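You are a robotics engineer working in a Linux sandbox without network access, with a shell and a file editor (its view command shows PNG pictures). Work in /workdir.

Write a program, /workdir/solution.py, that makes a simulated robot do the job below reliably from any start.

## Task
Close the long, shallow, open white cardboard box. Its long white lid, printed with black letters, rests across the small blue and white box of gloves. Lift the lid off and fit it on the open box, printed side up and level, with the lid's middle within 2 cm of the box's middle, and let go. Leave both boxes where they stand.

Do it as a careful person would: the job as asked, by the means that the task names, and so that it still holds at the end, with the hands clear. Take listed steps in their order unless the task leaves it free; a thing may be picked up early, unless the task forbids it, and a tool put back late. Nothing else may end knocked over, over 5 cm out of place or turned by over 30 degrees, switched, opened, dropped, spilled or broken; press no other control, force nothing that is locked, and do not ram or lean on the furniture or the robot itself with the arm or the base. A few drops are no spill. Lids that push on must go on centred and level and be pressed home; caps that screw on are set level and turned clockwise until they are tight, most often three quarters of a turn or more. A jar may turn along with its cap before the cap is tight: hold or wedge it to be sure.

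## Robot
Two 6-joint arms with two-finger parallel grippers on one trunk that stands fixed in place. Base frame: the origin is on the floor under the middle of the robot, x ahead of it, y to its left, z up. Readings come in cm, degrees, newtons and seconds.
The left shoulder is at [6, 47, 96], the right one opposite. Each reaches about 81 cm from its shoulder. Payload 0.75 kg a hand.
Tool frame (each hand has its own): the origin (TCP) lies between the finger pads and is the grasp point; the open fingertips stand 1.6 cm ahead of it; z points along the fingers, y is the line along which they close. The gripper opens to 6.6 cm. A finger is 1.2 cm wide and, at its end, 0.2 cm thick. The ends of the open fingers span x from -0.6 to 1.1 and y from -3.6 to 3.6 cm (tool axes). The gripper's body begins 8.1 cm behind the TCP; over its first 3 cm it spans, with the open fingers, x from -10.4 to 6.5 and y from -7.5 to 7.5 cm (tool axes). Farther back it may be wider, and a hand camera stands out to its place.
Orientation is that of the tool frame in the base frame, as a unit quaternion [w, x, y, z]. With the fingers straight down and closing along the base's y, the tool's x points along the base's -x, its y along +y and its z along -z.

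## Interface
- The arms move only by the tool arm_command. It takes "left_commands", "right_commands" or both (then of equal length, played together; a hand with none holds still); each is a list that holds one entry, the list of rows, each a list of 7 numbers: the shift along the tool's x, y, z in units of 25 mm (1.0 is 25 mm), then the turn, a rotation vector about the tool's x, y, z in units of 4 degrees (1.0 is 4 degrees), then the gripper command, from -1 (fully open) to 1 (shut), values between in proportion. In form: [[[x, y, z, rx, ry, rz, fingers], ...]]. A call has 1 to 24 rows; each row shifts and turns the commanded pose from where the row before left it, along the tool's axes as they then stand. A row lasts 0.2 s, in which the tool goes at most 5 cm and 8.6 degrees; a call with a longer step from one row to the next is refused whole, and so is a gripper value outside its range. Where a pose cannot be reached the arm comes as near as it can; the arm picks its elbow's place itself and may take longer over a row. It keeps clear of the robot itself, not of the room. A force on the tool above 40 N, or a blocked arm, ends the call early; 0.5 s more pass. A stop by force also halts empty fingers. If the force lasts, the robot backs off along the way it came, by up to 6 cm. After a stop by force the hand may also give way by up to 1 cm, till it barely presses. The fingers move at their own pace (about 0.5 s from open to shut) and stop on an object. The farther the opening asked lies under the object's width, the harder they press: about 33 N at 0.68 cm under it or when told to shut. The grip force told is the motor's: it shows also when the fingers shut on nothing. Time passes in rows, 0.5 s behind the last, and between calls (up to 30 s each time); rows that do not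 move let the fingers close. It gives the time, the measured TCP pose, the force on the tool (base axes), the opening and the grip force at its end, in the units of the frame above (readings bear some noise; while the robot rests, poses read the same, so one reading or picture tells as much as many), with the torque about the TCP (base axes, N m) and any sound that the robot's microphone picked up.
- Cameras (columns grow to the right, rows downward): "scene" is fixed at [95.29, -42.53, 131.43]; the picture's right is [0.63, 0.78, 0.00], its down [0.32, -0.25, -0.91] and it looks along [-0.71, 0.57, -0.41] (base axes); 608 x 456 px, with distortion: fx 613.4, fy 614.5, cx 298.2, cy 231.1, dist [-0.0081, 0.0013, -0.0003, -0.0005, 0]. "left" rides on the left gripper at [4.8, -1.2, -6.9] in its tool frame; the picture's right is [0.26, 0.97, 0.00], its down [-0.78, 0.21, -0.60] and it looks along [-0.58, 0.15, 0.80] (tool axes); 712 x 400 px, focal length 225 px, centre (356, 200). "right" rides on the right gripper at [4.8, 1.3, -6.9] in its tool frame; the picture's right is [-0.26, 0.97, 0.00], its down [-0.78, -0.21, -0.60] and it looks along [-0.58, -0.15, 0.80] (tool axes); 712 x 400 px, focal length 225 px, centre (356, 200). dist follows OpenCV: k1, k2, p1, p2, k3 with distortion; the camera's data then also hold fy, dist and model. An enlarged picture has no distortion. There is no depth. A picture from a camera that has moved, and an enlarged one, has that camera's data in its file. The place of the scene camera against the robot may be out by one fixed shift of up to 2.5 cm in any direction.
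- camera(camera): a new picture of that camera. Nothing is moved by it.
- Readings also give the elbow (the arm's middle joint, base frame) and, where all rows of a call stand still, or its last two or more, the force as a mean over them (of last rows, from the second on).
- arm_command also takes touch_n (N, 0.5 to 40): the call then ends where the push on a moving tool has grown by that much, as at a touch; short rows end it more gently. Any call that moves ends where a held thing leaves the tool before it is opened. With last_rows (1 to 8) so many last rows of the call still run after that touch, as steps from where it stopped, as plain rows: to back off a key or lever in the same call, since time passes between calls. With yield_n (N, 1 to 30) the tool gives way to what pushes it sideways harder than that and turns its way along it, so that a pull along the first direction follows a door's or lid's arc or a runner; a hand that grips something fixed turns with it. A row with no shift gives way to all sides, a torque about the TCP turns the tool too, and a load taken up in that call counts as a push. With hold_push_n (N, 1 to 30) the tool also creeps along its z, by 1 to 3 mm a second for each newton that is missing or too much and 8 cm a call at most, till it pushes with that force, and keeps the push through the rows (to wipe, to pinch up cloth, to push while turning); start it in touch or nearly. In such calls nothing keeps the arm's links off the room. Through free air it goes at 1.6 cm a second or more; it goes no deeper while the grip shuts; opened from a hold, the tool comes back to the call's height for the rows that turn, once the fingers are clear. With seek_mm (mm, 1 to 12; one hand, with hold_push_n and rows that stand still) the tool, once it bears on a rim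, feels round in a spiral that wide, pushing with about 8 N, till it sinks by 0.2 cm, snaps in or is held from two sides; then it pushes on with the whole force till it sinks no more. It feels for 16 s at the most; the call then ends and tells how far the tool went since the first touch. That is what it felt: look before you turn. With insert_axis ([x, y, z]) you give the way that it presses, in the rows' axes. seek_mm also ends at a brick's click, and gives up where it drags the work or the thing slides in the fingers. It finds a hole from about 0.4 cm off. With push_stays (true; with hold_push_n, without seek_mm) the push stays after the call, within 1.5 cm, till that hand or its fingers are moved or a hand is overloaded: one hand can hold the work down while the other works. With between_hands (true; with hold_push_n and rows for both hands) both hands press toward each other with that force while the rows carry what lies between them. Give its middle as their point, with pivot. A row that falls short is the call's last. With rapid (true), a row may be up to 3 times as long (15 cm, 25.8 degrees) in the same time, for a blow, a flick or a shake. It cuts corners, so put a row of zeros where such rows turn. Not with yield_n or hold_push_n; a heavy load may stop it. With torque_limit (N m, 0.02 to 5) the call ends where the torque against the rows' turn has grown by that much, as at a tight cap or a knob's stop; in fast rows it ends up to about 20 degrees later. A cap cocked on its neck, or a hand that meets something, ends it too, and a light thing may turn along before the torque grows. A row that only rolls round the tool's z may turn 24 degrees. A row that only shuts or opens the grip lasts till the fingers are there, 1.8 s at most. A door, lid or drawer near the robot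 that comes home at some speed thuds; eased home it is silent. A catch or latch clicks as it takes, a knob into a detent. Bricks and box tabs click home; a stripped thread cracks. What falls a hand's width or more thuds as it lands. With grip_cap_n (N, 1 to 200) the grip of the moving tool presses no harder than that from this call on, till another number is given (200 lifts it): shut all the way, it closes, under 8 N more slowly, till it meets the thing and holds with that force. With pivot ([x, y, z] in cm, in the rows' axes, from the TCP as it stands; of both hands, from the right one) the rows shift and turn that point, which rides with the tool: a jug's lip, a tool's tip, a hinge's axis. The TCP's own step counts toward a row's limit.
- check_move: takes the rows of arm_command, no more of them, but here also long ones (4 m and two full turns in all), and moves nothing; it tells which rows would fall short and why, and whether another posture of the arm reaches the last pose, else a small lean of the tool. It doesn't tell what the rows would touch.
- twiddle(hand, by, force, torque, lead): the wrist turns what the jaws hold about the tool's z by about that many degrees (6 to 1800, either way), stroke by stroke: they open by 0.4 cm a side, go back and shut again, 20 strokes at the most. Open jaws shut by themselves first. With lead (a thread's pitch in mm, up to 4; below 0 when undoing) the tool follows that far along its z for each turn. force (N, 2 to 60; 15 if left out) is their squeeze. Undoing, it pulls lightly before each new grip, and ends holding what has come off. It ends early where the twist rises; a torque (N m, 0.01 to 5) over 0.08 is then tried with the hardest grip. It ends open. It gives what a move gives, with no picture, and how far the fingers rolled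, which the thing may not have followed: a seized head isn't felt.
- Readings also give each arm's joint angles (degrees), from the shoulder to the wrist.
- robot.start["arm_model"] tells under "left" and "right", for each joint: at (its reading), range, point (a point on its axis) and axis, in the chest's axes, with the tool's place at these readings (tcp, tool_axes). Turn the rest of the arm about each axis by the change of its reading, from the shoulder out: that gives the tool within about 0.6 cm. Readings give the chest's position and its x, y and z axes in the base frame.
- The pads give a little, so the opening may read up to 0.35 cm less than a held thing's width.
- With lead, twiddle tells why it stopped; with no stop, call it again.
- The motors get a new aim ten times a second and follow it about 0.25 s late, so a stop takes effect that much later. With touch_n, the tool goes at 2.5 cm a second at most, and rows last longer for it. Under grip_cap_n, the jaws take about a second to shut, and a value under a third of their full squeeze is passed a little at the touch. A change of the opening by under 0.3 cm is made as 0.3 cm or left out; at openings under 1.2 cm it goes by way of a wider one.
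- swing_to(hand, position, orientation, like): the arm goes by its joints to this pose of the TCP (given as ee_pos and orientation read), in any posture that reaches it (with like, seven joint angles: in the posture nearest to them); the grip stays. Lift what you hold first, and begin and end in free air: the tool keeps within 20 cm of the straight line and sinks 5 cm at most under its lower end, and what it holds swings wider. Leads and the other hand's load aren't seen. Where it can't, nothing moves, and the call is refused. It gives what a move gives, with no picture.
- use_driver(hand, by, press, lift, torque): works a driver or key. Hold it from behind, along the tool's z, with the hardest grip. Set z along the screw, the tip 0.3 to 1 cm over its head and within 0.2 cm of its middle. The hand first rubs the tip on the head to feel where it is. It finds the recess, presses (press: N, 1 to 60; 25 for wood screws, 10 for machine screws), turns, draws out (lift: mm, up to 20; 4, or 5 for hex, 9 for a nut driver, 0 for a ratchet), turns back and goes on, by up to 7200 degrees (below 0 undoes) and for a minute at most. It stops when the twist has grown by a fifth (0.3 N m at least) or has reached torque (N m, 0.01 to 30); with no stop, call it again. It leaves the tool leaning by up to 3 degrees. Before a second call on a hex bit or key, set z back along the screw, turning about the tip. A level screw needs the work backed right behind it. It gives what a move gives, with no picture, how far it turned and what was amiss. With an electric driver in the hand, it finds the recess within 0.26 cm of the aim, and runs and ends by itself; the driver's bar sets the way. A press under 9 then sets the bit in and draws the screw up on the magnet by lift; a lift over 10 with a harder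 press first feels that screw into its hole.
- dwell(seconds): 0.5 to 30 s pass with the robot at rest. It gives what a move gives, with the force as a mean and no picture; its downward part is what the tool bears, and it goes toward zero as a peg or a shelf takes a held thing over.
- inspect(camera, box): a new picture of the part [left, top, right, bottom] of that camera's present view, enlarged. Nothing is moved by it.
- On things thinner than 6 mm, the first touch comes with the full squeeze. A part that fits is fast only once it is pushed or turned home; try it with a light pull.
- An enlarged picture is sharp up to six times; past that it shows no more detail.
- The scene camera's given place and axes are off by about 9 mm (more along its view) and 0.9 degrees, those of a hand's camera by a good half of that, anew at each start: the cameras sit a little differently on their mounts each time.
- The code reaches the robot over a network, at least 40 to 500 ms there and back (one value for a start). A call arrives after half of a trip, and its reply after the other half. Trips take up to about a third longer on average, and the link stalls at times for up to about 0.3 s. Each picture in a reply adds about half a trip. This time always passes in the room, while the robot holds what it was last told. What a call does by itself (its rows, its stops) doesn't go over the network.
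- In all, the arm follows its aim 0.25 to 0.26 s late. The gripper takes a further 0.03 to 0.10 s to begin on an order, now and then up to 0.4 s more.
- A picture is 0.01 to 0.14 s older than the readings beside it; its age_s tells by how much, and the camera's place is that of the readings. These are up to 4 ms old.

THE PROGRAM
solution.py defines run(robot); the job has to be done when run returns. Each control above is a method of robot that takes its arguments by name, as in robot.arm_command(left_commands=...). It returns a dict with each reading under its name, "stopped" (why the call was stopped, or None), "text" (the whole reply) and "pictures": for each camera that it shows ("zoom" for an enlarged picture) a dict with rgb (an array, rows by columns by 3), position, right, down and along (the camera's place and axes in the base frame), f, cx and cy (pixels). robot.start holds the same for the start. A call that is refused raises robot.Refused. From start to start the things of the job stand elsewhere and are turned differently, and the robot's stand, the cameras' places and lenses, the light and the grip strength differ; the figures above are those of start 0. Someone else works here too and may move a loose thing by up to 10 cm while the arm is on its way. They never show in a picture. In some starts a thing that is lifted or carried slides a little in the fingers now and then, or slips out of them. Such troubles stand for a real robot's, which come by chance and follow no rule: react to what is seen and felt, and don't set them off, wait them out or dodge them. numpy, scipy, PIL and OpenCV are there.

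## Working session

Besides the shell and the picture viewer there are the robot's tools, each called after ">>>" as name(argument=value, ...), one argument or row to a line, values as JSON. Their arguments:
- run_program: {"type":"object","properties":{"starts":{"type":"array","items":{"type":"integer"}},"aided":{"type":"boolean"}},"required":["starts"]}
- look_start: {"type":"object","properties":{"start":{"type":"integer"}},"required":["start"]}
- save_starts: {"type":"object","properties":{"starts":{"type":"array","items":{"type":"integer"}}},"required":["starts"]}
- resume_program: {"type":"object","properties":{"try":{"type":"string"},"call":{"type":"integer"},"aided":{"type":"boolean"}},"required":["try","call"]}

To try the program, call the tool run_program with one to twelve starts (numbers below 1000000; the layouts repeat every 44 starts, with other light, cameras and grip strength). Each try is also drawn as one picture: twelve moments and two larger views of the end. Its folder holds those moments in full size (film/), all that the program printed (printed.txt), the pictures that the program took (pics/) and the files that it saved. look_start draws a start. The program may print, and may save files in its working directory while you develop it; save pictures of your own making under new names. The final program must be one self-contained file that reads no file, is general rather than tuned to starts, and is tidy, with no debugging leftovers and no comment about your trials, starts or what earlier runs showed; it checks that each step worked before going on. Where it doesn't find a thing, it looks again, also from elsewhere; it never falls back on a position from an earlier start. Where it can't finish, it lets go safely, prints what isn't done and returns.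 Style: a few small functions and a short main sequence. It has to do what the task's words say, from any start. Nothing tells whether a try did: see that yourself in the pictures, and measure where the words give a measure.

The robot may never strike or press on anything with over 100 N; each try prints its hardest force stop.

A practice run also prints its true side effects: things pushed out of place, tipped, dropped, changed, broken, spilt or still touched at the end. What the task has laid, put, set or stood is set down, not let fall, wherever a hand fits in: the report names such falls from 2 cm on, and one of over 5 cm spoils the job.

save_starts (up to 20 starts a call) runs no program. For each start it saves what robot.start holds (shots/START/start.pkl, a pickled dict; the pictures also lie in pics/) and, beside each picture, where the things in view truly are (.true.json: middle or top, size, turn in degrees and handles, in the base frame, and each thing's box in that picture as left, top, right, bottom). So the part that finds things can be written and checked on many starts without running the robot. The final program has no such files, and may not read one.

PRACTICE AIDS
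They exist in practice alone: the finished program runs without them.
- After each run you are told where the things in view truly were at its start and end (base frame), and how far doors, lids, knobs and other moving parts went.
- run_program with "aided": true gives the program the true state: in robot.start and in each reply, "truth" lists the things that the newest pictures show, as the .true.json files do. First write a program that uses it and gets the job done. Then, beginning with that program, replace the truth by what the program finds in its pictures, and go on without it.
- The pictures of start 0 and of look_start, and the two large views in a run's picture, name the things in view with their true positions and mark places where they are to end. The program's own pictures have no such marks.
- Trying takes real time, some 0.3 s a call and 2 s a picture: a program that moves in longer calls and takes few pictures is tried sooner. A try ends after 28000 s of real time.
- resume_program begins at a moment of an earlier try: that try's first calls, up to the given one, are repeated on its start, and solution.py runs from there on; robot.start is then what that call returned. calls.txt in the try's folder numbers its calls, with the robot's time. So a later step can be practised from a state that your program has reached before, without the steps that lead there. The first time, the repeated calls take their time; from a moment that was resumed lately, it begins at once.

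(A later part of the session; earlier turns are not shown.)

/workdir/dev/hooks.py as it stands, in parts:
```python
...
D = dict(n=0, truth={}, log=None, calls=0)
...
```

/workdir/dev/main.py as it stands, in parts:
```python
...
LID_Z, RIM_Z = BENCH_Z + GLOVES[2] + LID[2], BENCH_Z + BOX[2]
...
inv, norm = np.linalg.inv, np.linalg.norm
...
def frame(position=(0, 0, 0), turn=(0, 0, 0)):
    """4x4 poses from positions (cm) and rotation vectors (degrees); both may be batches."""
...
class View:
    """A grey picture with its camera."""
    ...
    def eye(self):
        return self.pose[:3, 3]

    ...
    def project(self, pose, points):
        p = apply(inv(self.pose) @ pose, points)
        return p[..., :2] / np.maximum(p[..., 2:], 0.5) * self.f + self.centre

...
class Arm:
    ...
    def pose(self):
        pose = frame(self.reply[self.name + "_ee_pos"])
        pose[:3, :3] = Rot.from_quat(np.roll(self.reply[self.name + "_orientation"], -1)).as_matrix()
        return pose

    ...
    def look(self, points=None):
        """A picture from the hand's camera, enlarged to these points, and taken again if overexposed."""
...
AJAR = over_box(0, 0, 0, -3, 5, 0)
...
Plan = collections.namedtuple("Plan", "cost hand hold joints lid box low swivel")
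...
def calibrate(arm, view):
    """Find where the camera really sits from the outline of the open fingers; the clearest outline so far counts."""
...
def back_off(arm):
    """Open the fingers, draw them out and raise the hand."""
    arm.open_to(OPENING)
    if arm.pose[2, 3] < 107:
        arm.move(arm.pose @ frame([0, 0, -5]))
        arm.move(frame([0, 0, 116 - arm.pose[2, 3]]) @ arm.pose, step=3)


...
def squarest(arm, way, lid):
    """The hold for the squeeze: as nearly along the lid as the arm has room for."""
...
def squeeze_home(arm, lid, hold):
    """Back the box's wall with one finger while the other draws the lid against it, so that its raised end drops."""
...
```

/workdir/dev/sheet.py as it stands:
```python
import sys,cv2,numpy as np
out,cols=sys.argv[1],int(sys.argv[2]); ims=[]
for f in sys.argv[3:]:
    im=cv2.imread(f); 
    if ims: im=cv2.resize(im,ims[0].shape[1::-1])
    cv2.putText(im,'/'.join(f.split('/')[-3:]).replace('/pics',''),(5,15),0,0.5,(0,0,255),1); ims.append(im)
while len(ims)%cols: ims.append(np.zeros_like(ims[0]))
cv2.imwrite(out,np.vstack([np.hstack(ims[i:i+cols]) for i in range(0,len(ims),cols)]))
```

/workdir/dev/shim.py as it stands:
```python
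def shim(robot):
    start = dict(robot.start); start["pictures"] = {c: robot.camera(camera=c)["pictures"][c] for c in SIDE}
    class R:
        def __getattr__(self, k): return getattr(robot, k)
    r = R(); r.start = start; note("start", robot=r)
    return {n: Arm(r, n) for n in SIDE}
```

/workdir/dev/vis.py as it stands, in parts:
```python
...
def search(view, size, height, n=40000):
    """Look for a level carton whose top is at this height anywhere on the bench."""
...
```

```bash
cd /workdir; sed -n 322,556p dev/main.py
```

```text
        pose = frame(self.reply[self.name + "_ee_pos"])
        pose[:3, :3] = Rot.from_quat(np.roll(self.reply[self.name + "_orientation"], -1)).as_matrix()
        return pose

    @property
    def width(self):
        return self.reply[self.name + "_width"]

    @property
    def holding(self):
        return self.grip > 0.9 and 2.5 < self.width < 4.2

    def accept(self, reply, aim):
        self.reply = reply
        self.aim = self.pose if reply["stopped"] else aim
        note("call", arm=self, rows=aim)  # DEV
        if reply["stopped"]:
            raise Trouble(reply["stopped"])

    def play(self, path, **options):
        """Command the tool through these poses, one a row."""
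        for i in range(0, len(path), 24):
            poses = [self.aim] + path[i:i + 24]
            steps = [inv(a) @ b for a, b in zip(poses, poses[1:])]
            rows = [np.r_[step[:3, 3] / 2.5, turn_of(step) / 4, self.grip].tolist() for step in steps]
            self.accept(self.robot.arm_command(**{self.name + "_commands": [rows]}, **options), poses[-1])

    def open_to(self, width, force=200):
        self.grip = float(np.clip(1 - 2 * width / OPENING, -1, 1))
        self.play([self.aim] * 3, grip_cap_n=force)

    def slack(self, goal):
        """The lead that the command still lacks for waist, shoulder and elbow to start toward the goal against friction."""
        shoulder, wrist = SHOULDER * [1, SIDE[self.name], 1], apply(self.pose, WRIST)
        across = np.cross([0, 0, 1], wrist - shoulder)
        axes = np.array([[0, 0, 1], unit(across), unit(across)])
        points = np.array([shoulder, shoulder, self.reply[self.name + "_elbow"]])
        jacobian = np.radians(np.cross(axes, wrist - points)).T
        way, lead = (np.linalg.lstsq(jacobian, apply(pose, WRIST) - wrist, rcond=0.03)[0] for pose in (goal, self.aim))
        lack = np.where(way > 0, [0.15, -0.2, 0.05], [-0.15, -0.05 * norm(across), -0.75]) - lead
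        lack *= (np.abs(way) > 0.12) & (lack * way > 0)
        return np.linalg.multi_dot([turned_about(point, axis * angle) for point, axis, angle in zip(points, axes, lack)])

    def move(self, goal, step=1.5, tries=1):
        """Go straight toward the goal, step cm a row; each further try makes up for what the soft joints left over."""
        for _ in range(tries):
            way = inv(self.pose) @ goal
            shift, turn = norm(way[:3, 3]), norm(turn_of(way))
            if shift < 0.15 and turn < 0.45:
                return
            start, n = self.slack(goal) @ self.aim, 1 + int(max(shift, turn / 2) / step)
            self.play([between(start, start @ way, i / n) for i in range(n + 1)])
            note("moved", arm=self, goal=goal, shift=shift)  # DEV

    def displaced(self, now, goal):
        """The pose to command so that the tool, seen at now, gets to goal."""
        pose = goal @ inv(now) @ self.pose
        pose[:3, 3] = self.pose[:3, 3] + goal[:3, 3] - now[:3, 3]
        return pose

    def swing(self, goal, joints):
        quat = np.roll(Rot.from_matrix(goal[:3, :3]).as_quat(), 1)
        self.accept(self.robot.swing_to(hand=self.name, position=goal[:3, 3].tolist(), orientation=quat.tolist(),
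                                        like=joints.tolist()), goal)

    def look(self, points=None):
        """A picture from the hand's camera, enlarged to these points, and taken again if overexposed."""
        box = [0, 0, *self.whole.grey.shape[::-1]]
        if points is not None:
            uv = self.whole.project(self.whole.pose @ inv(self.pose @ self.mount @ self.mount_error), points)
            box = np.r_[np.clip(uv.min(0) - 20, 0, np.subtract(box[2:], 80)), np.clip(uv.max(0) + 20, 80, box[2:])]
        views = []
        while len(views) < 4 and all(view.glare > 0.1 for view in views):
            reply = self.robot.inspect(camera=self.name, box=[int(v) for v in box])
            views.append(View(reply["pictures"]["zoom"], self.mount_error))
        note("look", arm=self, reply=reply)  # DEV
        return min(views, key=lambda view: view.glare)

    def aimed(self, eye, points, right):
        """The tool pose that puts the camera at eye with the points high in the picture, clear of the fingers."""
        along = unit(np.mean(points, 0) - eye)
        down = unit(np.cross(along, right))
        camera = from_axes(eye, np.cross(down, along), down, along)
        highest = np.degrees(np.arctan2(*apply(inv(camera), points).T[1:])).min()
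        return camera @ frame(turn=[max(-26, -39 - highest), 0, 0]) @ inv(self.mount)


def postures(name, poses):
    """Joint angles along a path of tool poses, elbow up, and their least margin to the limits (degrees)."""
    side, upper, fore, elbow_offset = SIDE[name], 30.58, 30.0, 11.3
    poses = np.array(poses)
    x, y, z = (apply(poses, WRIST) - SHOULDER * [1, side, 1]).T
    distance = np.sqrt(x * x + y * y + z * z)
    bend = np.degrees(np.arccos(np.clip((distance ** 2 - upper ** 2 - fore ** 2) / (2 * upper * fore), -1, 1)))
    waist, lean = np.degrees(np.arctan2(y, x)), np.degrees(np.arctan2(np.hypot(x, y), z)) - bend * 0.495
    forearm = Rot.from_euler("ZY", np.c_[waist, lean + bend - 90], degrees=True)
    tool = Rot.from_matrix(poses[:, :3, :3]) * Rot.from_euler("y", -90, degrees=True)
    wrist = (forearm.inv() * tool).as_euler("XYX", degrees=True)
    options = []
    for angles in (wrist, wrist * [1, -1, 1] - 180 * np.sign(wrist[0]) * [1, 0, 1]):
        roll, pitch, twist = np.unwrap(angles, period=360, axis=0).T
        joints = np.c_[-side * waist, lean - elbow_offset, 0 * x, bend + elbow_offset, -side * roll, pitch, -side * twist]
        margins = [175 - abs(roll), 175 - abs(twist), pitch + 105, 126 - pitch, abs(pitch), 70 - joints[:, 1],
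                   5 * (upper + fore - distance), 3 * (np.hypot(x, y) - 11), 130 - abs(waist)]
        options.append((joints, np.min(margins)))
    return max(options, key=lambda option: option[1])


def swing_to_view(arm, eye, target, length=(1, 0, 0)):
    """Aim the hand's camera at the target, with length across the picture."""
    poses = [arm.aimed(eye, [target], np.multiply(length, s)) for s in (1, -1)]
    pose = max(poses, key=lambda p: min(postures(arm.name, [p])[1], 20) - abs(postures(arm.name, [p])[0][0, 4]) / 30)
    arm.swing(pose, postures(arm.name, [pose])[0][0])


# ---------------------------------------------------------------- planning

def at_wall(hold, slope, tcp):
    """Tool pose in the lid's frame, with the fingers one above the other, sloping toward the foot of its -x wall."""
    across, skew, camera_side = hold
    approach = frame([-LID[0] / 2, across, -LID[2]], [0, 0, skew]) @ frame(turn=[0, slope, 0])
    return approach @ from_axes([tcp[0], -0.25 * camera_side, tcp[1]], [0, camera_side, 0], [0, 0, camera_side], [1, 0, 0])


def pinch(hold, slope=4):
    """One finger on top of the lid, the other under its wall."""
    s, c, bite = np.sin(np.radians(slope)), np.cos(np.radians(slope)), BITE / np.cos(np.radians(hold[1])) ** 0.7
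    return at_wall(hold, slope, (bite - FINGERTIP, ((LID[2] + bite * s) / c + 0.09 * bite) / 2))


def straddle(hold, slope=38):
    """Fingers with one tip on top of the lid, the other against the box's wall below it; they close along the lid."""
    across, skew, camera_side = hold
    tips = frame([0, 0, LID[2] - SPAN * np.cos(np.radians(slope))]) @ at_wall((0, 0, camera_side), slope, (0, SPAN / 2))
    return tips @ frame([0.25, 0, 0], [0, skew * camera_side, 0]) @ frame([-0.25, 0, -FINGERTIP])


def viewpoint(lid, hold, far):
    """A pose on the way in to the pinch: just before the wall (far = 0), or looking down at it from above (1)."""
    across, skew, camera_side = hold
    grasp = pinch((across * (1 - far), skew + far * (5 * camera_side - skew / 2), camera_side))
    return frame([0, 0, 5 * far]) @ lid @ grasp @ frame(turn=[32 * far * camera_side, 0, 0]) @ frame([0, 0, -3.5 - 11 * far])


def over_box(low, beyond, aside, height, pitch=6, roll=7):
    """Lid pose in the box's frame, tipped toward its far corner on the side low, with that corner's foot placed.
    It is turned a little, as the box will be when that corner nudges it."""
    corner = LID * [0.5, 0.5 * low, -1]
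    place = [corner[0] + beyond, corner[1] + low * aside, height]
    return frame(place, [0, 0, -2 * low]) @ frame(turn=[0, pitch, 0]) @ frame(turn=[-low * roll, 0, 0]) @ frame(-corner)


AJAR = over_box(0, 0, 0, -3, 5, 0)
SEATED = frame([0, 0, CARD])


def beside_box(low):
    """Where the lid first hovers: high enough for the glove box, and short of what stands behind the box."""
    return frame([-1, 3.5 * low, 6 + LID[2]], [0, -1.5, 0])


def swivelled(lid, degrees):
    """The lid turned about the glove box's far edge."""
    return lid @ turned_about([GLOVES[0] / 2, 0, 0], [0, 0, degrees])


def crowding(poses, lid, box):
    """How deep the hand reaches toward the glove box, or in beside the two boxes where the bench's apparatus stands."""
    hand = np.array([[0, 7.5, -9], [0, -7.5, -9], [-10.4, 0, -11], [6.5, 0, -9], [0, 4, -5], [0, -4, -5], [4, 0, -22], [-4, 0, -22]])
    points = apply(np.array(poses), hand).reshape(-1, 3)
    x, y, z = points.T
    left = np.minimum(x - 32, y - apply(box, corners(BOX))[:, 1].max() + 2)
    right = np.minimum(np.minimum(x - 45, min(lid[1, 3] - 16, -24) - y), 112 - z)
    local = apply(inv(lid), points)
    gloves = np.minimum((GLOVES[:2] / 2 + 3 - np.abs(local[:, :2])).min(1), BENCH_Z + GLOVES[2] + 2 - z)
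    return max(0, left.max()) + max(0, right.max()) + 2 * max(0, gloves.max())


Plan = collections.namedtuple("Plan", "cost hand hold joints lid box low swivel")


def best_hold(lid, box, swivel=0):
    """The hand and pinch with most room to put the lid on the box, or only to swivel it by so many degrees."""
    low, best = np.sign(apply(inv(box), lid[:3, 3])[1]), Plan(np.inf, *[None] * 7)
    for hold in itertools.product((0, 3, -3), range(-60, 61, 15), (1, -1)):
        across, skew, camera_side = hold
        grasp = pinch(hold)
        path = [viewpoint(lid, hold, 1), viewpoint(lid, hold, 0), lid @ grasp]
        if swivel:
            path += [swivelled(lid, swivel * share) @ grasp for share in (0.3, 0.6, 1)]
        else:
            path += [between(frame([0, 0, 5]) @ lid @ grasp, box @ beside_box(low) @ grasp, i / 4) for i in range(5)]
            path += [box @ over_box(low, 1, 0, -1) @ grasp, viewpoint(box @ AJAR, hold, 0.7), box @ AJAR @ straddle(hold)]
        path.append(path[-1] @ frame([0, 0, -4]))
        cost = abs(across) / 2 + (skew / (45 if swivel else 22)) ** 2 + 2 * crowding(path, lid, box)
        cost += 2 * max(0, -camera_side * np.sin(np.radians(skew)) * (across * camera_side + 3))
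        for hand in SIDE:
            joints, margin = postures(hand, path)
            total = cost + max(0, 25 - margin) ** 2 / 25 + norm(turn_of(inv(path[2]) @ path[-2])) / 60
            if margin > 3 and total < best.cost:
                best = Plan(total, hand, hold, joints[0], lid, box, low, swivel)
    return best


def plan(lid, box):
    """Choose the lid's end, the hand and the pinch. Where that is cramped, the lid is swivelled on the glove box first."""
    half_turn, options = frame(turn=[0, 0, 180]), []
    for start, end in itertools.product((lid, lid @ half_turn), (box, box @ half_turn)):
        options.append(best_hold(start, end))
    if min(option.cost for option in options) > 6:
        start = same_way(lid, frame())
        for degrees in (-65, -50, -35, -20, 20, 35):
            first, then = best_hold(start, box, degrees), best_hold(swivelled(start, degrees), same_way(box, start))
            options.append(first._replace(cost=3 + abs(degrees) / 30 + first.cost / 2 + then.cost))
    best = min(options, key=lambda option: option.cost)
    if not best.hand:
        raise Trouble("no hand can both take the lid and put it on")
    return best


def stage(box, low):
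    """The points that must be in view while the lid goes on."""
    return apply(box, np.vstack([corners(BOX, -BOX[2]), corners(LID, 4 + LID[2]), apply(beside_box(low), corners(LID))]))


def vantage(arm, box, low):
    """A pose of the free hand from which its camera sees that stage, large and past the fingers."""
    points, options = stage(box, low), []
    for *eye, sign in itertools.product(range(20, 60, 4), range(-25, 40, 5), (127, 131, 135), (1, -1)):
        along = unit(points.mean(0) - eye)
        for right in (box[:3, 0], np.cross(along, [0, 0, 1])):
            pose = arm.aimed(eye, points, sign * right)
            lowest = arm.whole.project(arm.whole.pose @ inv(pose @ arm.mount), points)[:, 1].max()
            joints, margin = postures(arm.name, [pose])
            cost = norm(points.mean(0) - eye) + max(0, lowest - 160) / 2 + abs(joints[0, 4]) / 30
```

```bash
cd /workdir; ls runs | tail -12; for r in runs/03[0-2]*21*; do echo $r; cat $r/log.txt | cut -c1-220; ls $r; done
```

```text
028_start18
028_start19
028_start20
028_start21
028_start22
028_start23
028_start24
028_start25
029_start0
030_start21
031_start25
032_start9
runs/030_start21
L[60.9 16.7 93.4] y13 t5 z[90.2 96.6] B[60.2 16.6] y12.0
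1 fingers m0.98 [-0.42  0.07  0.58] ypr -0.3 -0.1 0.3
squarest hold=(0, 0, np.float64(-1.0)) margin=30.7702937815977
2 find lid m0.98 sat0.00 [60.39 18.59 93.65] ypr 13.5 6.4 2.4 off [ 0.33  1.49 -0.93]
3 find lid m0.73 sat0.00 [60.56 17.81 93.97] ypr 13.3 6.8 2.0 off [-0.06 -0.73  0.46]
3 near m0.55 v0.00 off [ 0.72  0.64 -0.14] ypr -0.8 -1.6 -0.9
before 95.0 [43.74 14.01 95.32] s45 w 6.1 0.6 L[60.9 16.7 93.4] y13 t5 z[90.2 96.6] B[60.3 16.6] y12.0
touch 96.2 [43.52 14.04 94.71] s45 w 6.1 0.2 L[60.9 16.7 93.4] y13 t5 z[90.2 96.6] B[60.3 16.6] y12.0
closed 102.2 [43.58 13.92 94.86] s44 w 5.44 6.0 L[60.8 16.6 93.3] y13 t5 z[90.1 96.5] B[60.3 16.6] y12.0
rock 103.9 [43.43 13.78 94.87] s41 w 5.11 5.6 L[60.9 16.6 93.4] y13 t5 z[90.2 96.6] B[60.4 16.5] y12.0
rock 105.5 [43.33 13.79 94.7 ] s37 w 5.14 6.3 L[60.9 16.6 93.4] y13 t5 z[90.2 96.5] B[60.4 16.5] y12.0
open 106.9 [43.24 13.9  94.08] s37 w 6.59 0.1 L[60.9 16.6 93.4] y12 t5 z[90.2 96.5] B[60.4 16.5] y12.0
away 108.7 [39.92 13.18 98.47] s37 w 6.59 0.0 L[60.9 16.6 93.4] y12 t5 z[90.2 96.6] B[60.4 16.5] y12.0
squarest hold=(0, 0, np.float64(-1.0)) margin=30.7702937815977
4 find lid m0.96 sat0.00 [60.4  18.45 93.64] ypr 13.4 6.4 2.3 off [ 0.31  1.41 -0.95]
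5 find lid m0.74 sat0.00 [60.69 18.03 93.86] ypr 12.6 6.4 1.2 off [ 0.16 -0.24  0.25]
5 near m0.59 v0.00 off [ 0.16 -0.41  0.24] ypr -0.1 0.3 -0.3
before 121.5 [43.7  14.53 95.1 ] s45 w 6.1 0.0 L[60.9 16.6 93.4] y12 t5 z[90.2 96.6] B[60.4 16.6] y12.0
touch 122.7 [43.76 14.4  94.61] s44 w 6.14 1.4 L[60.9 16.6 93.4] y12 t5 z[90.2 96.5] B[60.4 16.5] y12.0
closed 128.7 [43.82 14.34 94.58] s44 w 6.03 5.6 L[60.9 16.5 93.3] y13 t5 z[90.2 96.5] B[60.5 16.5] y12.0
rock 130.8 [43.6  14.3  94.52] s40 w 5.74 6.8 L[60.9 16.5 93.3] y12 t5 z[90.2 96.5] B[60.5 16.5] y12.0
rock 132.4 [43.45 14.29 94.39] s36 w 5.7 6.1 L[60.9 16.5 93.4] y12 t5 z[90.2 96.5] B[60.5 16.5] y12.0
open 133.8 [43.36 14.35 94.05] s37 w 6.59 0.0 L[60.9 16.5 93.3] y12 t5 z[90.2 96.5] B[60.5 16.5] y12.0
away 135.6 [39.99 13.67 98.27] s36 w 6.59 0.0 L[60.9 16.5 93.4] y12 t5 z[90.2 96.6] B[60.5 16.5] y12.0
squarest hold=(0, 0, np.float64(-1.0)) margin=30.7702937815977
6 find lid m0.93 sat0.00 [60.42 18.33 93.62] ypr 13.3 6.4 2.3 off [ 0.31  1.3  -0.97]
7 find lid m0.70 sat0.00 [60.69 17.87 93.87] ypr 12.7 6.6 1.4 off [ 0.13 -0.33  0.33]
7 near m0.59 v0.00 off [-0.1  -0.74  0.56] ypr -0.8 -1.6 -1.0
before 147.1 [43.87 14.26 96.99] s43 w 6.1 0.1 L[61.0 16.5 93.4] y12 t5 z[90.2 96.6] B[60.5 16.5] y12.0
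touch 149.1 [43.55 14.08 95.9 ] s44 w 6.1 0.0 L[61.0 16.5 93.4] y12 t5 z[90.2 96.6] B[60.5 16.5] y12.0
closed 151.1 [43.48 13.98 95.74] s44 w 4.62 0.0 L[61.0 16.5 93.4] y12 t5 z[90.2 96.6] B[60.5 16.5] y12.0
open 152.9 [43.43 14.01 95.7 ] s44 w 6.59 0.1 L[61.0 16.5 93.4] y12 t5 z[90.2 96.6] B[60.5 16.5] y12.0
away 154.8 [ 40.49  13.69 100.33] s43 w 6.59 0.0 L[61.0 16.5 93.4] y12 t5 z[90.2 96.6] B[60.5 16.5] y12.0
calls.txt
d01_fing.jpg
d01_fing.pkl
d02_lid.jpg
d02_lid.pkl
d03_lid.jpg
d03_lid.pkl
d03_near.jpg
d03_near.pkl
d04_lid.jpg
d04_lid.pkl
d05_lid.jpg
d05_lid.pkl
d05_near.jpg
d05_near.pkl
d06_lid.jpg
d06_lid.pkl
d07_lid.jpg
d07_lid.pkl
d07_near.jpg
d07_near.pkl
film
film.png
log.txt
mv.npy
pics
printed.txt
rec.pkl
solution.py
```

```bash
cd /workdir; cat > dev/probe.py <<'E'
def rel():
    L,B=D['truth']['chart paper box lid'],D['truth']['chart paper box']
    yaw=np.radians((B['yaw']+90)%180-90); u=np.array([np.cos(yaw),np.sin(yaw)])
    return np.subtract(L['centre'][:2],B['centre'][:2])@u, L, B
_note=note
def note(what,**k):
    _note(what,**k)
    if what=='state':
        g,L,B=rel(); a=k['arm']; print(f"{k['tag'][:2]} w{a.width:.1f} g{g:.1f} y{(L['yaw']-B['yaw']+90)%180-90:.1f} z{L['centre'][2]} h{a.pose[2,3]:.1f}",end=' | ')
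    if what=='squarest': print(k['hold'][1],round(k['margin']))
def run(robot):
    arms=shim(robot); arm=min(arms.values(),key=lambda a:a.pose[2,3]); arm.grip=-1.0
    calibrate(arm,arm.look()); g,L,B=rel(); side=np.sign(arm.pose[2,1])
    box=frame([*B['centre'][:2],RIM_Z],[0,0,(B['yaw']+90)%180-90]); z=(inv(box)@arm.pose)[:3,2]
    way=Plan(0,arm.name,(0,round(np.degrees(np.arctan2(z[1],z[0]))/15)*15,side),None,frame([50,-40,100]),box,-1,0)
    lid=box@AJAR
    for _ in range(3):
        try: squeeze_home(arm,lid,squarest(arm,way,lid))
        except Trouble as t: print(str(t)[:60]); back_off(arm)
        print('B',np.subtract(rel()[2]['centre'],B['centre'])[:2],round(rel()[2]['yaw']-B['yaw'],1))
        if rel()[1]['centre'][2]<92.1: break
E
cat > pr.sh <<'E'
cd /workdir; cat dev/main.py dev/hooks.py dev/shim.py dev/probe.py > solution.py; echo "$1" >> solution.py; python3 -m py_compile solution.py
E
sh pr.sh "SPAN, PRESS, FORCE, ROCKS = 6.5, 0.35, 8, (5, 9)"
python3 dev/sheet.py /tmp/s.png 2 runs/030_start21/d02_lid.jpg runs/030_start21/d03_lid.jpg runs/030_start21/d05_near.jpg runs/030_start21/d07_near.jpg
```

```text
(no output)
```

View /tmp/s.png

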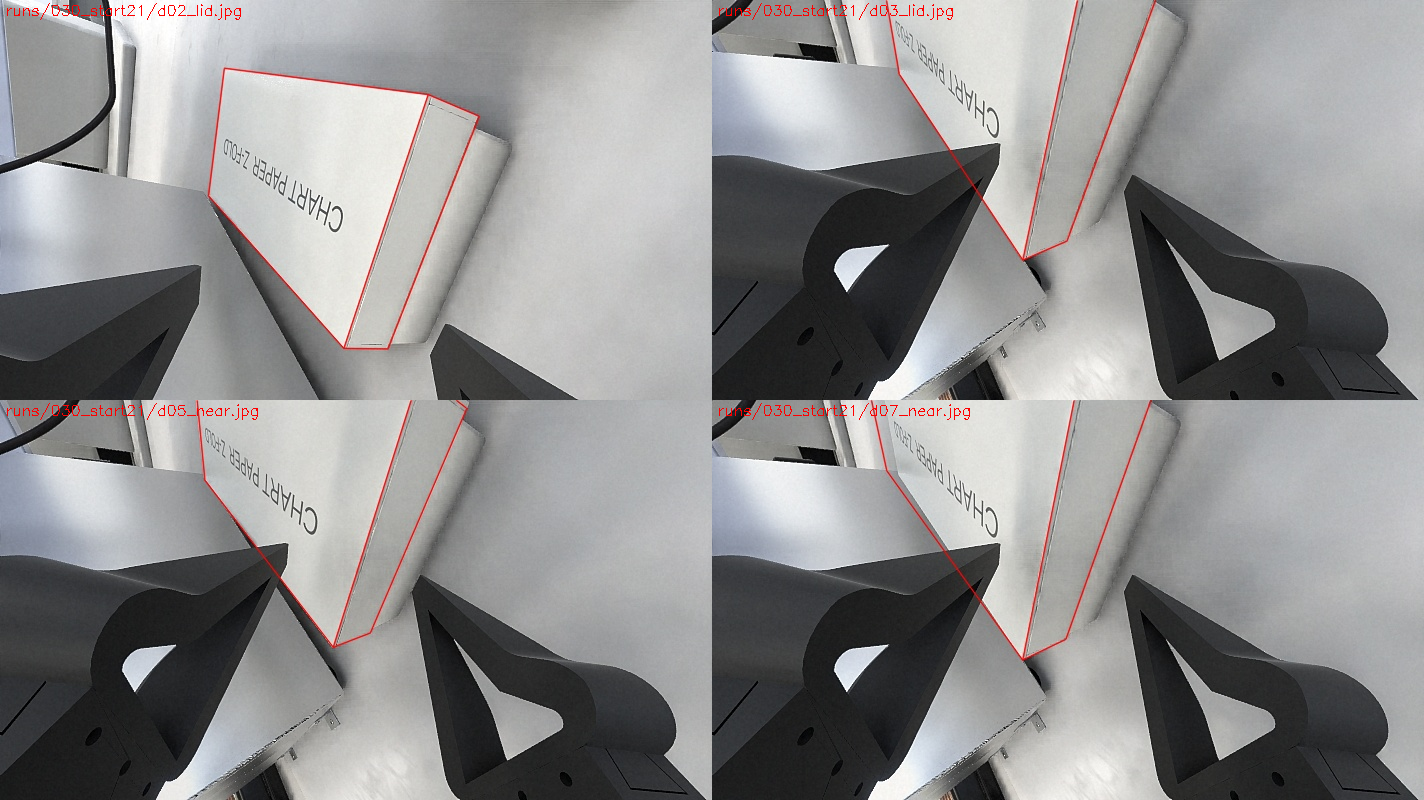

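>>> resume_program(
  try="028_start21",
  call=65,
  aided=true,
)

```text
start 21: the program ran to its end; ended at 161 s after 48 calls; force stops 0; side effects: none; picture: runs/033_start21/film.png
truly, at the start (base frame, cm): chart paper box lid middle [49.0, -10.3, 98.2], turned 0.0 degrees; chart paper box middle [60.9, 16.4, 91.6], turned 11.0 degrees; centrifuge power button middle [53.7, -61.4, 92.6], slid to -0.0 (shut 0.0, open 0.2); centrifuge speed knob middle [53.0, -56.0, 93.2], turned to 0.0 degrees (shut 0.0, open 270.0); centrifuge lid middle [67.9, -53.0, 107.6], turned to -0.0 degrees (shut 0.0, open 100.0); centrifuge middle [68.2, -53.0, 98.0], turned -90.0 degrees
truly, at the end (base frame, cm): chart paper box lid middle [60.7, 16.6, 93.4], turned 12.0 degrees; chart paper box middle [60.4, 16.6, 91.6], turned 12.0 degrees; box of nitrile gloves middle [49.0, -10.3, 93.3], turned -90.0 degrees; warming bath cord middle [84.2, 16.7, 114.8]; steel bath lid middle [51.5, 51.0, 120.7], turned -90.0 degrees
truly, parts that move: centrifuge power button slides from 0 (shut) to 2 (open) mm: -0 at the start, -0 to -0 on the way, -0 at the end; centrifuge speed knob turns from 0 (shut) to 270 (open) degrees: 0 at the start, 0 to 0 on the way, 0 at the end; centrifuge lid turns from 0 (shut) to 100 (open) degrees: -0 at the start, -0 to -0 on the way, -0 at the end
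0 31
be w6.6 g0.7 y1.0 z93.4 h94.7 | to w6.6 g0.6 y1.0 z93.4 h94.4 | cl w6.3 g0.5 y1.0 z93.3 h94.5 | ro w6.1 g0.4 y1.0 z93.3 h94.3 | ro w6.2 g0.4 y1.0 z93.4 h94.1 | op w6.6 g0.4 y1.0 z93.3 h93.9 | aw w6.6 g0.4 y0.0 z93.4 h97.8 | B [0.4 0.1] 0.0
0 31
be w6.6 g0.4 y0.0 z93.4 h94.9 | to w6.6 g0.4 y0.0 z93.4 h94.4 | cl w6.2 g0.4 y0.0 z93.3 h94.5 | ro w6.1 g0.4 y0.0 z93.4 h94.3 | ro w6.2 g0.4 y0.0 z93.4 h94.1 | op w6.6 g0.4 y0.0 z93.3 h93.9 | aw w6.6 g0.4 y0.0 z93.4 h97.7 | B [0.3 0.1] 0.0
0 31
be w6.6 g0.4 y0.0 z93.4 h94.7 | to w6.6 g0.4 y0.0 z93.4 h94.4 | cl w6.1 g0.3 y0.0 z93.3 h94.5 | ro w6.0 g0.3 y0.0 z93.4 h94.4 | ro w6.1 g0.2 y0.0 z93.4 h94.2 | op w6.6 g0.3 y0.0 z93.3 h93.9 | aw w6.5 g0.3 y0.0 z93.4 h97.6 | B [0.2 0. ] 0.0
```

```bash
cd /workdir; sh pr.sh "SPAN, PRESS, FORCE, ROCKS = 6.5, 0.3, 20, (5, 9)"
```

```text
(no output)
```

>>> resume_program(
  try="028_start21",
  call=65,
  aided=true,
)

```text
start 21: the program ran to its end; ended at 140 s after 42 calls; force stops 0; side effects: none; picture: runs/034_start21/film.png
truly, at the start (base frame, cm): chart paper box lid middle [49.0, -10.3, 98.2], turned 0.0 degrees; chart paper box middle [60.9, 16.4, 91.6], turned 11.0 degrees; centrifuge power button middle [53.7, -61.4, 92.6], slid to -0.0 (shut 0.0, open 0.2); centrifuge speed knob middle [53.0, -56.0, 93.2], turned to 0.0 degrees (shut 0.0, open 270.0); centrifuge lid middle [67.9, -53.0, 107.6], turned to -0.0 degrees (shut 0.0, open 100.0); centrifuge middle [68.2, -53.0, 98.0], turned -90.0 degrees
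truly, at the end (base frame, cm): chart paper box lid middle [61.4, 16.5, 93.4], turned 12.0 degrees; chart paper box middle [60.8, 16.4, 91.6], turned 12.0 degrees; box of nitrile gloves middle [49.0, -10.3, 93.3], turned -90.0 degrees; warming bath cord middle [84.2, 16.7, 114.8]; warming bath return hose middle [62.3, 38.0, 128.3]; steel bath lid middle [51.5, 51.0, 120.7], turned -90.0 degrees
truly, parts that move: centrifuge power button slides from 0 (shut) to 2 (open) mm: -0 at the start, -0 to -0 on the way, -0 at the end; centrifuge speed knob turns from 0 (shut) to 270 (open) degrees: 0 at the start, 0 to 0 on the way, 0 at the end; centrifuge lid turns from 0 (shut) to 100 (open) degrees: -0 at the start, -0 to -0 on the way, -0 at the end
0 31
be w6.6 g0.7 y1.0 z93.4 h95.1 | to w6.6 g0.7 y1.0 z93.4 h94.5 | cl w5.1 g0.6 y1.0 z93.3 h95.0 | op w6.6 g0.6 y0.0 z93.4 h94.5 | aw w6.6 g0.6 y0.0 z93.4 h99.0 | B [0.2 0. ] 0.0
0 31
be w6.6 g0.6 y0.0 z93.4 h95.1 | to w6.6 g0.6 y1.0 z93.3 h94.5 | cl w5.2 g0.5 y0.0 z93.4 h95.0 | ro w5.1 g0.5 y0.0 z93.4 h94.8 | op w6.6 g0.6 y0.0 z93.3 h94.2 | aw w6.6 g0.7 y0.0 z93.4 h98.3 | B [ 0.3 -0.1] 0.0
0 31
be w6.6 g0.7 y0.0 z93.4 h95.2 | to w6.6 g0.7 y0.0 z93.4 h94.5 | cl w5.1 g0.6 y0.0 z93.3 h95.0 | op w6.6 g0.6 y0.0 z93.4 h94.5 | aw w6.6 g0.6 y0.0 z93.4 h98.9 | B [ 0.6 -0.2] 0.0
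```

```bash
cd /workdir; cat > dev/gl.py <<'E'
import sys,re,glob,numpy as np
for d in sys.argv[1:]:
    out=[]
    for l in open(d+'/log.txt'):
        m=re.match(r'(opened|tilt|before|touch|closed|rock|open|away|end|  steer)',l)
        t=re.search(r'L\[(\S+) (\S+) (\S+)\] y(\S+)',l); b=re.search(r'B\[(\S+) (\S+)\] y(\S+)',l); w=re.search(r' w (\S+)',l)
        if m and t and b:
            L=np.array(t.groups(),float);B=np.array(b.groups(),float); a=np.radians((B[2]+90)%180-90)
            g=(L[:2]-B[:2])@[np.cos(a),np.sin(a)]
            if m[1]=='  steer': out=[f"st g{g:.1f} b{B[:2]@[np.cos(a),np.sin(a)]:.1f}"]; continue
            if m[1] in('touch','open','end'): continue
            out.append(f"{m[1][:2]} g{g:.1f}"+(f" w{float(w[1]):.1f}" if m[1] in('closed','rock') else '')+(f" b{B[:2]@[np.cos(a),np.sin(a)]:.1f}" if m[1]in('tilt',) else '')+(f" z{L[2]}" if m[1]in('tilt','opened') or L[2]<93.2 else ''))
    print(d[5:],'|'.join(out))
E
python3 dev/gl.py runs/028_* runs/027_* runs/026_*
```

```text
028_start0 st g0.3 b47.4|op g0.4 z94.6|ti g0.4 b47.3 z94.4|ti g0.3 b46.8 z94.4|ti g0.3 b46.7 z94.4|ti g0.4 b46.8 z93.4|ti g0.4 b46.8 z93.4|be g0.4|cl g0.4 w6.3|ro g0.2 w6.3|ro g0.2 w6.4|aw g0.1 z91.9
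028_start18 st g0.3 b21.8|op g0.4 z94.5|ti g0.4 b21.7 z94.5|ti g0.4 b21.4 z94.7|ti g0.5 b21.4 z94.6|ti g0.6 b21.4 z93.4|ti g0.6 b21.4 z93.4|be g0.6|cl g0.6 w6.3|ro g0.4 w5.6|ro g0.2 w5.3|aw g0.2|be g0.3|cl g0.2 w6.0|ro g0.1 w5.0 z92.4|aw g0.1 z91.9
028_start19 st g0.3 b49.9|op g0.5 z94.6|ti g0.6 b49.8 z94.5|ti g0.3 b49.3 z94.5|ti g0.4 b49.2 z94.5|ti g0.4 b49.2 z93.4|ti g0.4 b49.2 z93.4|be g0.4|cl g0.3 w6.3|ro g0.1 w5.2 z91.9|aw g0.1 z91.9
028_start20 st g0.3 b53.9|op g0.4 z94.4|ti g0.4 b53.9 z94.5|ti g0.4 b53.9 z93.4|ti g0.4 b53.9 z93.4|ti g0.4 b53.9 z93.4|ti g0.4 b53.9 z93.4|be g0.4|cl g0.4 w6.4|ro g0.1 w5.1 z91.9|aw g0.1 z91.9
028_start21 st g0.4 b62.3|op g0.5 z94.3|ti g0.5 b62.3 z94.3|ti g0.4 b62.3 z94.3|ti g0.7 b62.3 z93.4|ti g0.7 b62.3 z93.4|ti g0.7 b62.3 z93.4|be g0.6|cl g0.5 w6.1|ro g0.5 w5.8|ro g0.4 w5.7|aw g0.4|be g0.4|cl g0.2 w6.3|ro g0.2 w6.1|ro g0.1 w4.9 z92.0|aw g0.1 z91.9
028_start22 st g0.2 b37.1|op g0.5 z94.5|ti g0.5 b36.8 z94.5|ti g0.4 b36.5 z94.4|ti g0.4 b36.4 z94.3|ti g0.4 b36.4 z93.4|ti g0.4 b36.4 z93.4|be g0.4|cl g0.0 w5.1 z92.7|aw g0.0 z91.9
028_start23 st g0.3 b52.5|op g0.5 z94.5|ti g0.6 b52.2 z94.5|ti g0.4 b51.7 z94.6|ti g0.4 b51.7 z94.5|ti g0.5 b51.7 z93.4|ti g0.5 b51.7 z93.4|be g0.5|cl g0.4 w6.5|ro g0.1 w5.2 z92.0|aw g0.1 z91.9
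028_start24 st g0.3 b53.7|op g0.4 z94.4|ti g0.4 b53.7 z94.4|ti g0.3 b53.3 z94.4|ti g0.4 b53.3 z94.2|ti g0.5 b53.3 z93.4|ti g0.5 b53.3 z93.4|be g0.5|cl g0.4 w6.4|ro g0.0 w6.2 z92.0|ro g0.0 w5.0 z92.2|aw g0.1 z91.9
028_start25 st g0.3 b26.7|op g0.6 z94.6|ti g0.6 b26.6 z94.5|ti g0.5 b26.6 z94.5|ti g0.5 b26.6 z93.4|ti g0.5 b26.6 z93.4|ti g0.5 b26.6 z93.4|be g0.5|cl g0.5 w6.5|ro g0.4 w6.6|be g0.3|cl g0.3 w6.5|be g0.5|cl g0.5 w6.5|be g0.5|cl g0.4 w6.6|be g0.4|cl g0.3 w6.5
027_start0 st g0.3 b47.4|op g0.4 z94.6|ti g0.4 b47.1 z94.5|ti g0.4 b46.8 z94.5|ti g0.4 b46.8 z94.3|ti g0.5 b46.8 z93.4|ti g0.5 b46.8 z93.4|be g1.2|cl g1.3 w6.6
027_start15 st g0.3 b49.4|op g0.3 z94.5|ti g0.3 b49.4 z94.5|ti g0.3 b48.9 z94.4|ti g0.4 b48.9 z94.3|ti g0.4 b48.9 z93.4|ti g0.4 b48.9 z93.4|be g0.5|cl g0.3 w6.3|ro g0.0 w5.0 z92.3|aw g0.0 z91.9
027_start16 st g0.3 b42.0|op g0.4 z94.6|ti g0.4 b41.9 z94.6|ti g0.3 b41.3 z94.5|ti g0.3 b41.2 z94.2|ti g0.4 b41.2 z93.4|ti g0.4 b41.2 z93.4|be g0.4|cl g0.3 w6.4|ro g0.0 w5.0 z92.4|aw g0.0 z91.9
027_start17 st g0.3 b64.6|op g0.5 z94.5|ti g0.4 b64.4 z94.3|ti g0.3 b64.2 z94.2|ti g0.4 b64.1 z93.4|ti g0.4 b64.1 z93.4|ti g0.4 b64.1 z93.4|be g0.4|cl g0.2 w4.9 z93.0|aw g0.1 z91.9
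027_start3 st g0.2 b54.8|op g0.5 z94.5|ti g0.5 b54.7 z94.2|ti g0.3 b54.6 z94.4|ti g0.3 b54.2 z94.1|ti g0.5 b54.2 z93.4|ti g0.5 b54.2 z93.4|be g0.5|cl g0.4 w6.2|ro g0.1 w5.0 z92.3|aw g0.1 z91.9
026_start11 st g0.3 b49.9|op g0.2 z93.9|ti g0.9 b49.4 z94.5|be g0.9|cl g0.3 w5.2|aw g0.3|be g0.3|cl g0.0 w4.9 z92.6|aw g0.1 z91.9
026_start12 st g0.2 b36.3|op g0.3 z94.3|ti g0.4 b36.2 z94.3|be g0.3|cl g0.3 w6.5|ro g0.3 w6.6|ro g0.1 w5.0 z92.1|aw g0.1 z91.9
026_start14 st g0.3 b36.5|op g0.3 z94.3|ti g0.4 b36.0 z94.1|be g0.4|cl g0.2 w6.5|ro g0.1 w6.6|ro g0.1 w5.2 z91.9|aw g0.1 z91.9
```

```bash
cd /workdir; sh pr.sh "SPAN, PRESS, FORCE, ROCKS = 6.6, 0.7, 6, (4, 8, 12, 16)"
```

```text
(no output)
```

>>> resume_program(
  try="028_start21",
  call=65,
  aided=true,
)

```text
start 21: the program crashed; ended at 110 s after 20 calls; force stops 0; side effects: shelf cover is still touched; shelf cover lid is still touched; picture: runs/035_start21/film.png
truly, at the start (base frame, cm): chart paper box lid middle [49.0, -10.3, 98.2], turned 0.0 degrees; chart paper box middle [60.9, 16.4, 91.6], turned 11.0 degrees; centrifuge power button middle [53.7, -61.4, 92.6], slid to -0.0 (shut 0.0, open 0.2); centrifuge speed knob middle [53.0, -56.0, 93.2], turned to 0.0 degrees (shut 0.0, open 270.0); centrifuge lid middle [67.9, -53.0, 107.6], turned to -0.0 degrees (shut 0.0, open 100.0); centrifuge middle [68.2, -53.0, 98.0], turned -90.0 degrees
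truly, at the end (base frame, cm): chart paper box lid middle [61.0, 16.6, 93.3], turned 12.0 degrees; chart paper box middle [60.6, 16.5, 91.6], turned 12.0 degrees; box of nitrile gloves middle [49.0, -10.3, 93.3], turned -90.0 degrees; warming bath cord middle [84.2, 16.7, 114.8]
truly, parts that move: centrifuge power button slides from 0 (shut) to 2 (open) mm: -0 at the start, -0 to -0 on the way, -0 at the end; centrifuge speed knob turns from 0 (shut) to 270 (open) degrees: 0 at the start, 0 to 0 on the way, 0 at the end; centrifuge lid turns from 0 (shut) to 100 (open) degrees: -0 at the start, -0 to -0 on the way, -0 at the end
0 31
be w6.6 g0.7 y1.0 z93.4 h94.9 | to w6.6 g0.6 y1.0 z93.3 h94.3 | cl w6.5 g0.6 y1.0 z93.3 h94.3 | ro w6.5 g0.6 y1.0 z93.3 h94.2 | ro w6.6 g0.5 y1.0 z93.3 h93.9 | ro w6.6 g0.5 y1.0 z93.4 h93.8 | ro w6.6 g0.4 y0.0 z93.3 h93.6 | op w6.6 g0.4 y0.0 z93.3 h93.5 | Traceback (most recent call last):
  File "<frozen runpy>", line 203, in _run_module_as_main
  File "<frozen runpy>", line 88, in _run_code
  File "solution.py", line 970, in run
    try: squeeze_home(arm,lid,squarest(arm,way,lid))
         ~~~~~~~~~~~~^^^^^^^^^^^^^^^^^^^^^^^^^^^^^^^
  File "solution.py", line 806, in squeeze_home
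    arm.move(frame([0, 0, 0.5]) @ arm.pose @ frame([0, 0, -4]), step=1)
    ~~~~~~~~^^^^^^^^^^^^^^^^^^^^^^^^^^^^^^^^^^^^^^^^^^^^^^^^^^^^^^^^^^^
  File "solution.py", line 373, in move
    self.play([between(start, start @ way, i / n) for i in range(n + 1)])
    ~~~~~~~~~^^^^^^^^^^^^^^^^^^^^^^^^^^^^^^^^^^^^^^^^^^^^^^^^^^^^^^^^^^^^
  File "solution.py", line 347, in play
    self.accept(self.robot.arm_command(**{self.name + "_commands": [rows]}, **options), poses[-1])
                ~~~~~~~~~~~~~~~~~~~~~~^^^^^^^^^^^^^^^^^^^^^^^^^^^^^^^^^^^^^^^^^^^^^^^^
           ~~~~~~~~~~~~^^
Refused: row 1 steps farther than a row can; nothing moved
```

```bash
cd /workdir; cat > dev/probe2.py <<'E'
SH=[]
def snap(arm,tag):
    r=arm.robot; g,L,B=rel(); a=np.radians((B['yaw']+90)%180-90)
    p=np.array([*B['centre'][:2],93.3])-17*np.array([np.cos(a),np.sin(a),0])
    if 'sc' not in D: D['sc']=View(r.camera(camera='scene')['pictures']['scene'],np.eye(4)); D['uv']=D['sc'].project(frame(),p)
    u,v=D['uv']
    im=r.inspect(camera='scene',box=[int(u-60),int(v-40),int(u+40),int(v+35)])['pictures']['zoom']['rgb'][:,:,::-1].copy()
    cv2.putText(im,tag,(5,25),0,0.8,(0,0,255),2); SH.append(im); cv2.imwrite(f'z{len(SH):02d}.png',im)
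_n2=note
def note(what,**k):
    _n2(what,**k)
    if what=='state' and len(SH)<8: snap(k['arm'],k['tag'])
E
cat dev/main.py dev/hooks.py dev/shim.py dev/probe.py dev/probe2.py > solution.py; echo "SPAN, PRESS, FORCE, ROCKS = 6.6, 0.3, 8, (5, 10)" >> solution.py; sed -i 's/    for _ in range(3):\n        try: squeeze/X/' solution.py
```

```text
(no output)
```

>>> resume_program(
  try="028_start21",
  call=65,
  aided=true,
)

```text
start 21: the program ran to its end; ended at 163 s after 57 calls; force stops 0; side effects: none; picture: runs/036_start21/film.png
truly, at the start (base frame, cm): chart paper box lid middle [49.0, -10.3, 98.2], turned 0.0 degrees; chart paper box middle [60.9, 16.4, 91.6], turned 11.0 degrees; centrifuge power button middle [53.7, -61.4, 92.6], slid to -0.0 (shut 0.0, open 0.2); centrifuge speed knob middle [53.0, -56.0, 93.2], turned to 0.0 degrees (shut 0.0, open 270.0); centrifuge lid middle [67.9, -53.0, 107.6], turned to -0.0 degrees (shut 0.0, open 100.0); centrifuge middle [68.2, -53.0, 98.0], turned -90.0 degrees
truly, at the end (base frame, cm): chart paper box lid middle [60.7, 16.5, 93.4], turned 12.0 degrees; chart paper box middle [60.4, 16.5, 91.6], turned 12.0 degrees; box of nitrile gloves middle [49.0, -10.3, 93.3], turned -90.0 degrees; warming bath cord middle [84.2, 16.7, 114.8]
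truly, parts that move: centrifuge power button slides from 0 (shut) to 2 (open) mm: -0 at the start, -0 to -0 on the way, -0 at the end; centrifuge speed knob turns from 0 (shut) to 270 (open) degrees: 0 at the start, 0 to 0 on the way, 0 at the end; centrifuge lid turns from 0 (shut) to 100 (open) degrees: -0 at the start, -0 to -0 on the way, -0 at the end
0 31
be w6.6 g0.6 y1.0 z93.4 h95.1 | to w6.6 g0.6 y1.0 z93.4 h94.5 | cl w6.2 g0.6 y1.0 z93.3 h94.5 | ro w5.9 g0.6 y1.0 z93.4 h94.5 | ro w5.8 g0.5 y1.0 z93.4 h94.3 | op w6.6 g0.5 y1.0 z93.3 h94.0 | aw w6.6 g0.6 y0.0 z93.4 h98.1 | B [0.1 0. ] 0.0
0 31
be w6.6 g0.6 y0.0 z93.4 h95.0 | to w6.6 g0.6 y0.0 z93.3 h94.4 | cl w6.5 g0.5 y0.0 z93.3 h94.4 | ro w6.3 g0.4 y0.0 z93.3 h94.3 | ro w6.4 g0.4 y0.0 z93.4 h94.0 | op w6.6 g0.4 y0.0 z93.3 h93.9 | aw w6.6 g0.4 y0.0 z93.4 h98.1 | B [0.2 0. ] 0.0
0 31
be w6.6 g0.4 y0.0 z93.4 h94.9 | to w6.6 g0.4 y0.0 z93.4 h94.4 | cl w6.1 g0.4 y0.0 z93.3 h94.5 | ro w6.0 g0.4 y0.0 z93.4 h94.4 | ro w6.0 g0.3 y0.0 z93.4 h94.2 | op w6.6 g0.3 y0.0 z93.3 h93.8 | aw w6.6 g0.3 y0.0 z93.4 h97.9 | B [ 0.2 -0.1] 0.0
```

```bash
cd /workdir; python3 dev/sheet.py /tmp/s.png 3 runs/036_start21/z0[1-6].png
```

```text
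(no output)
```

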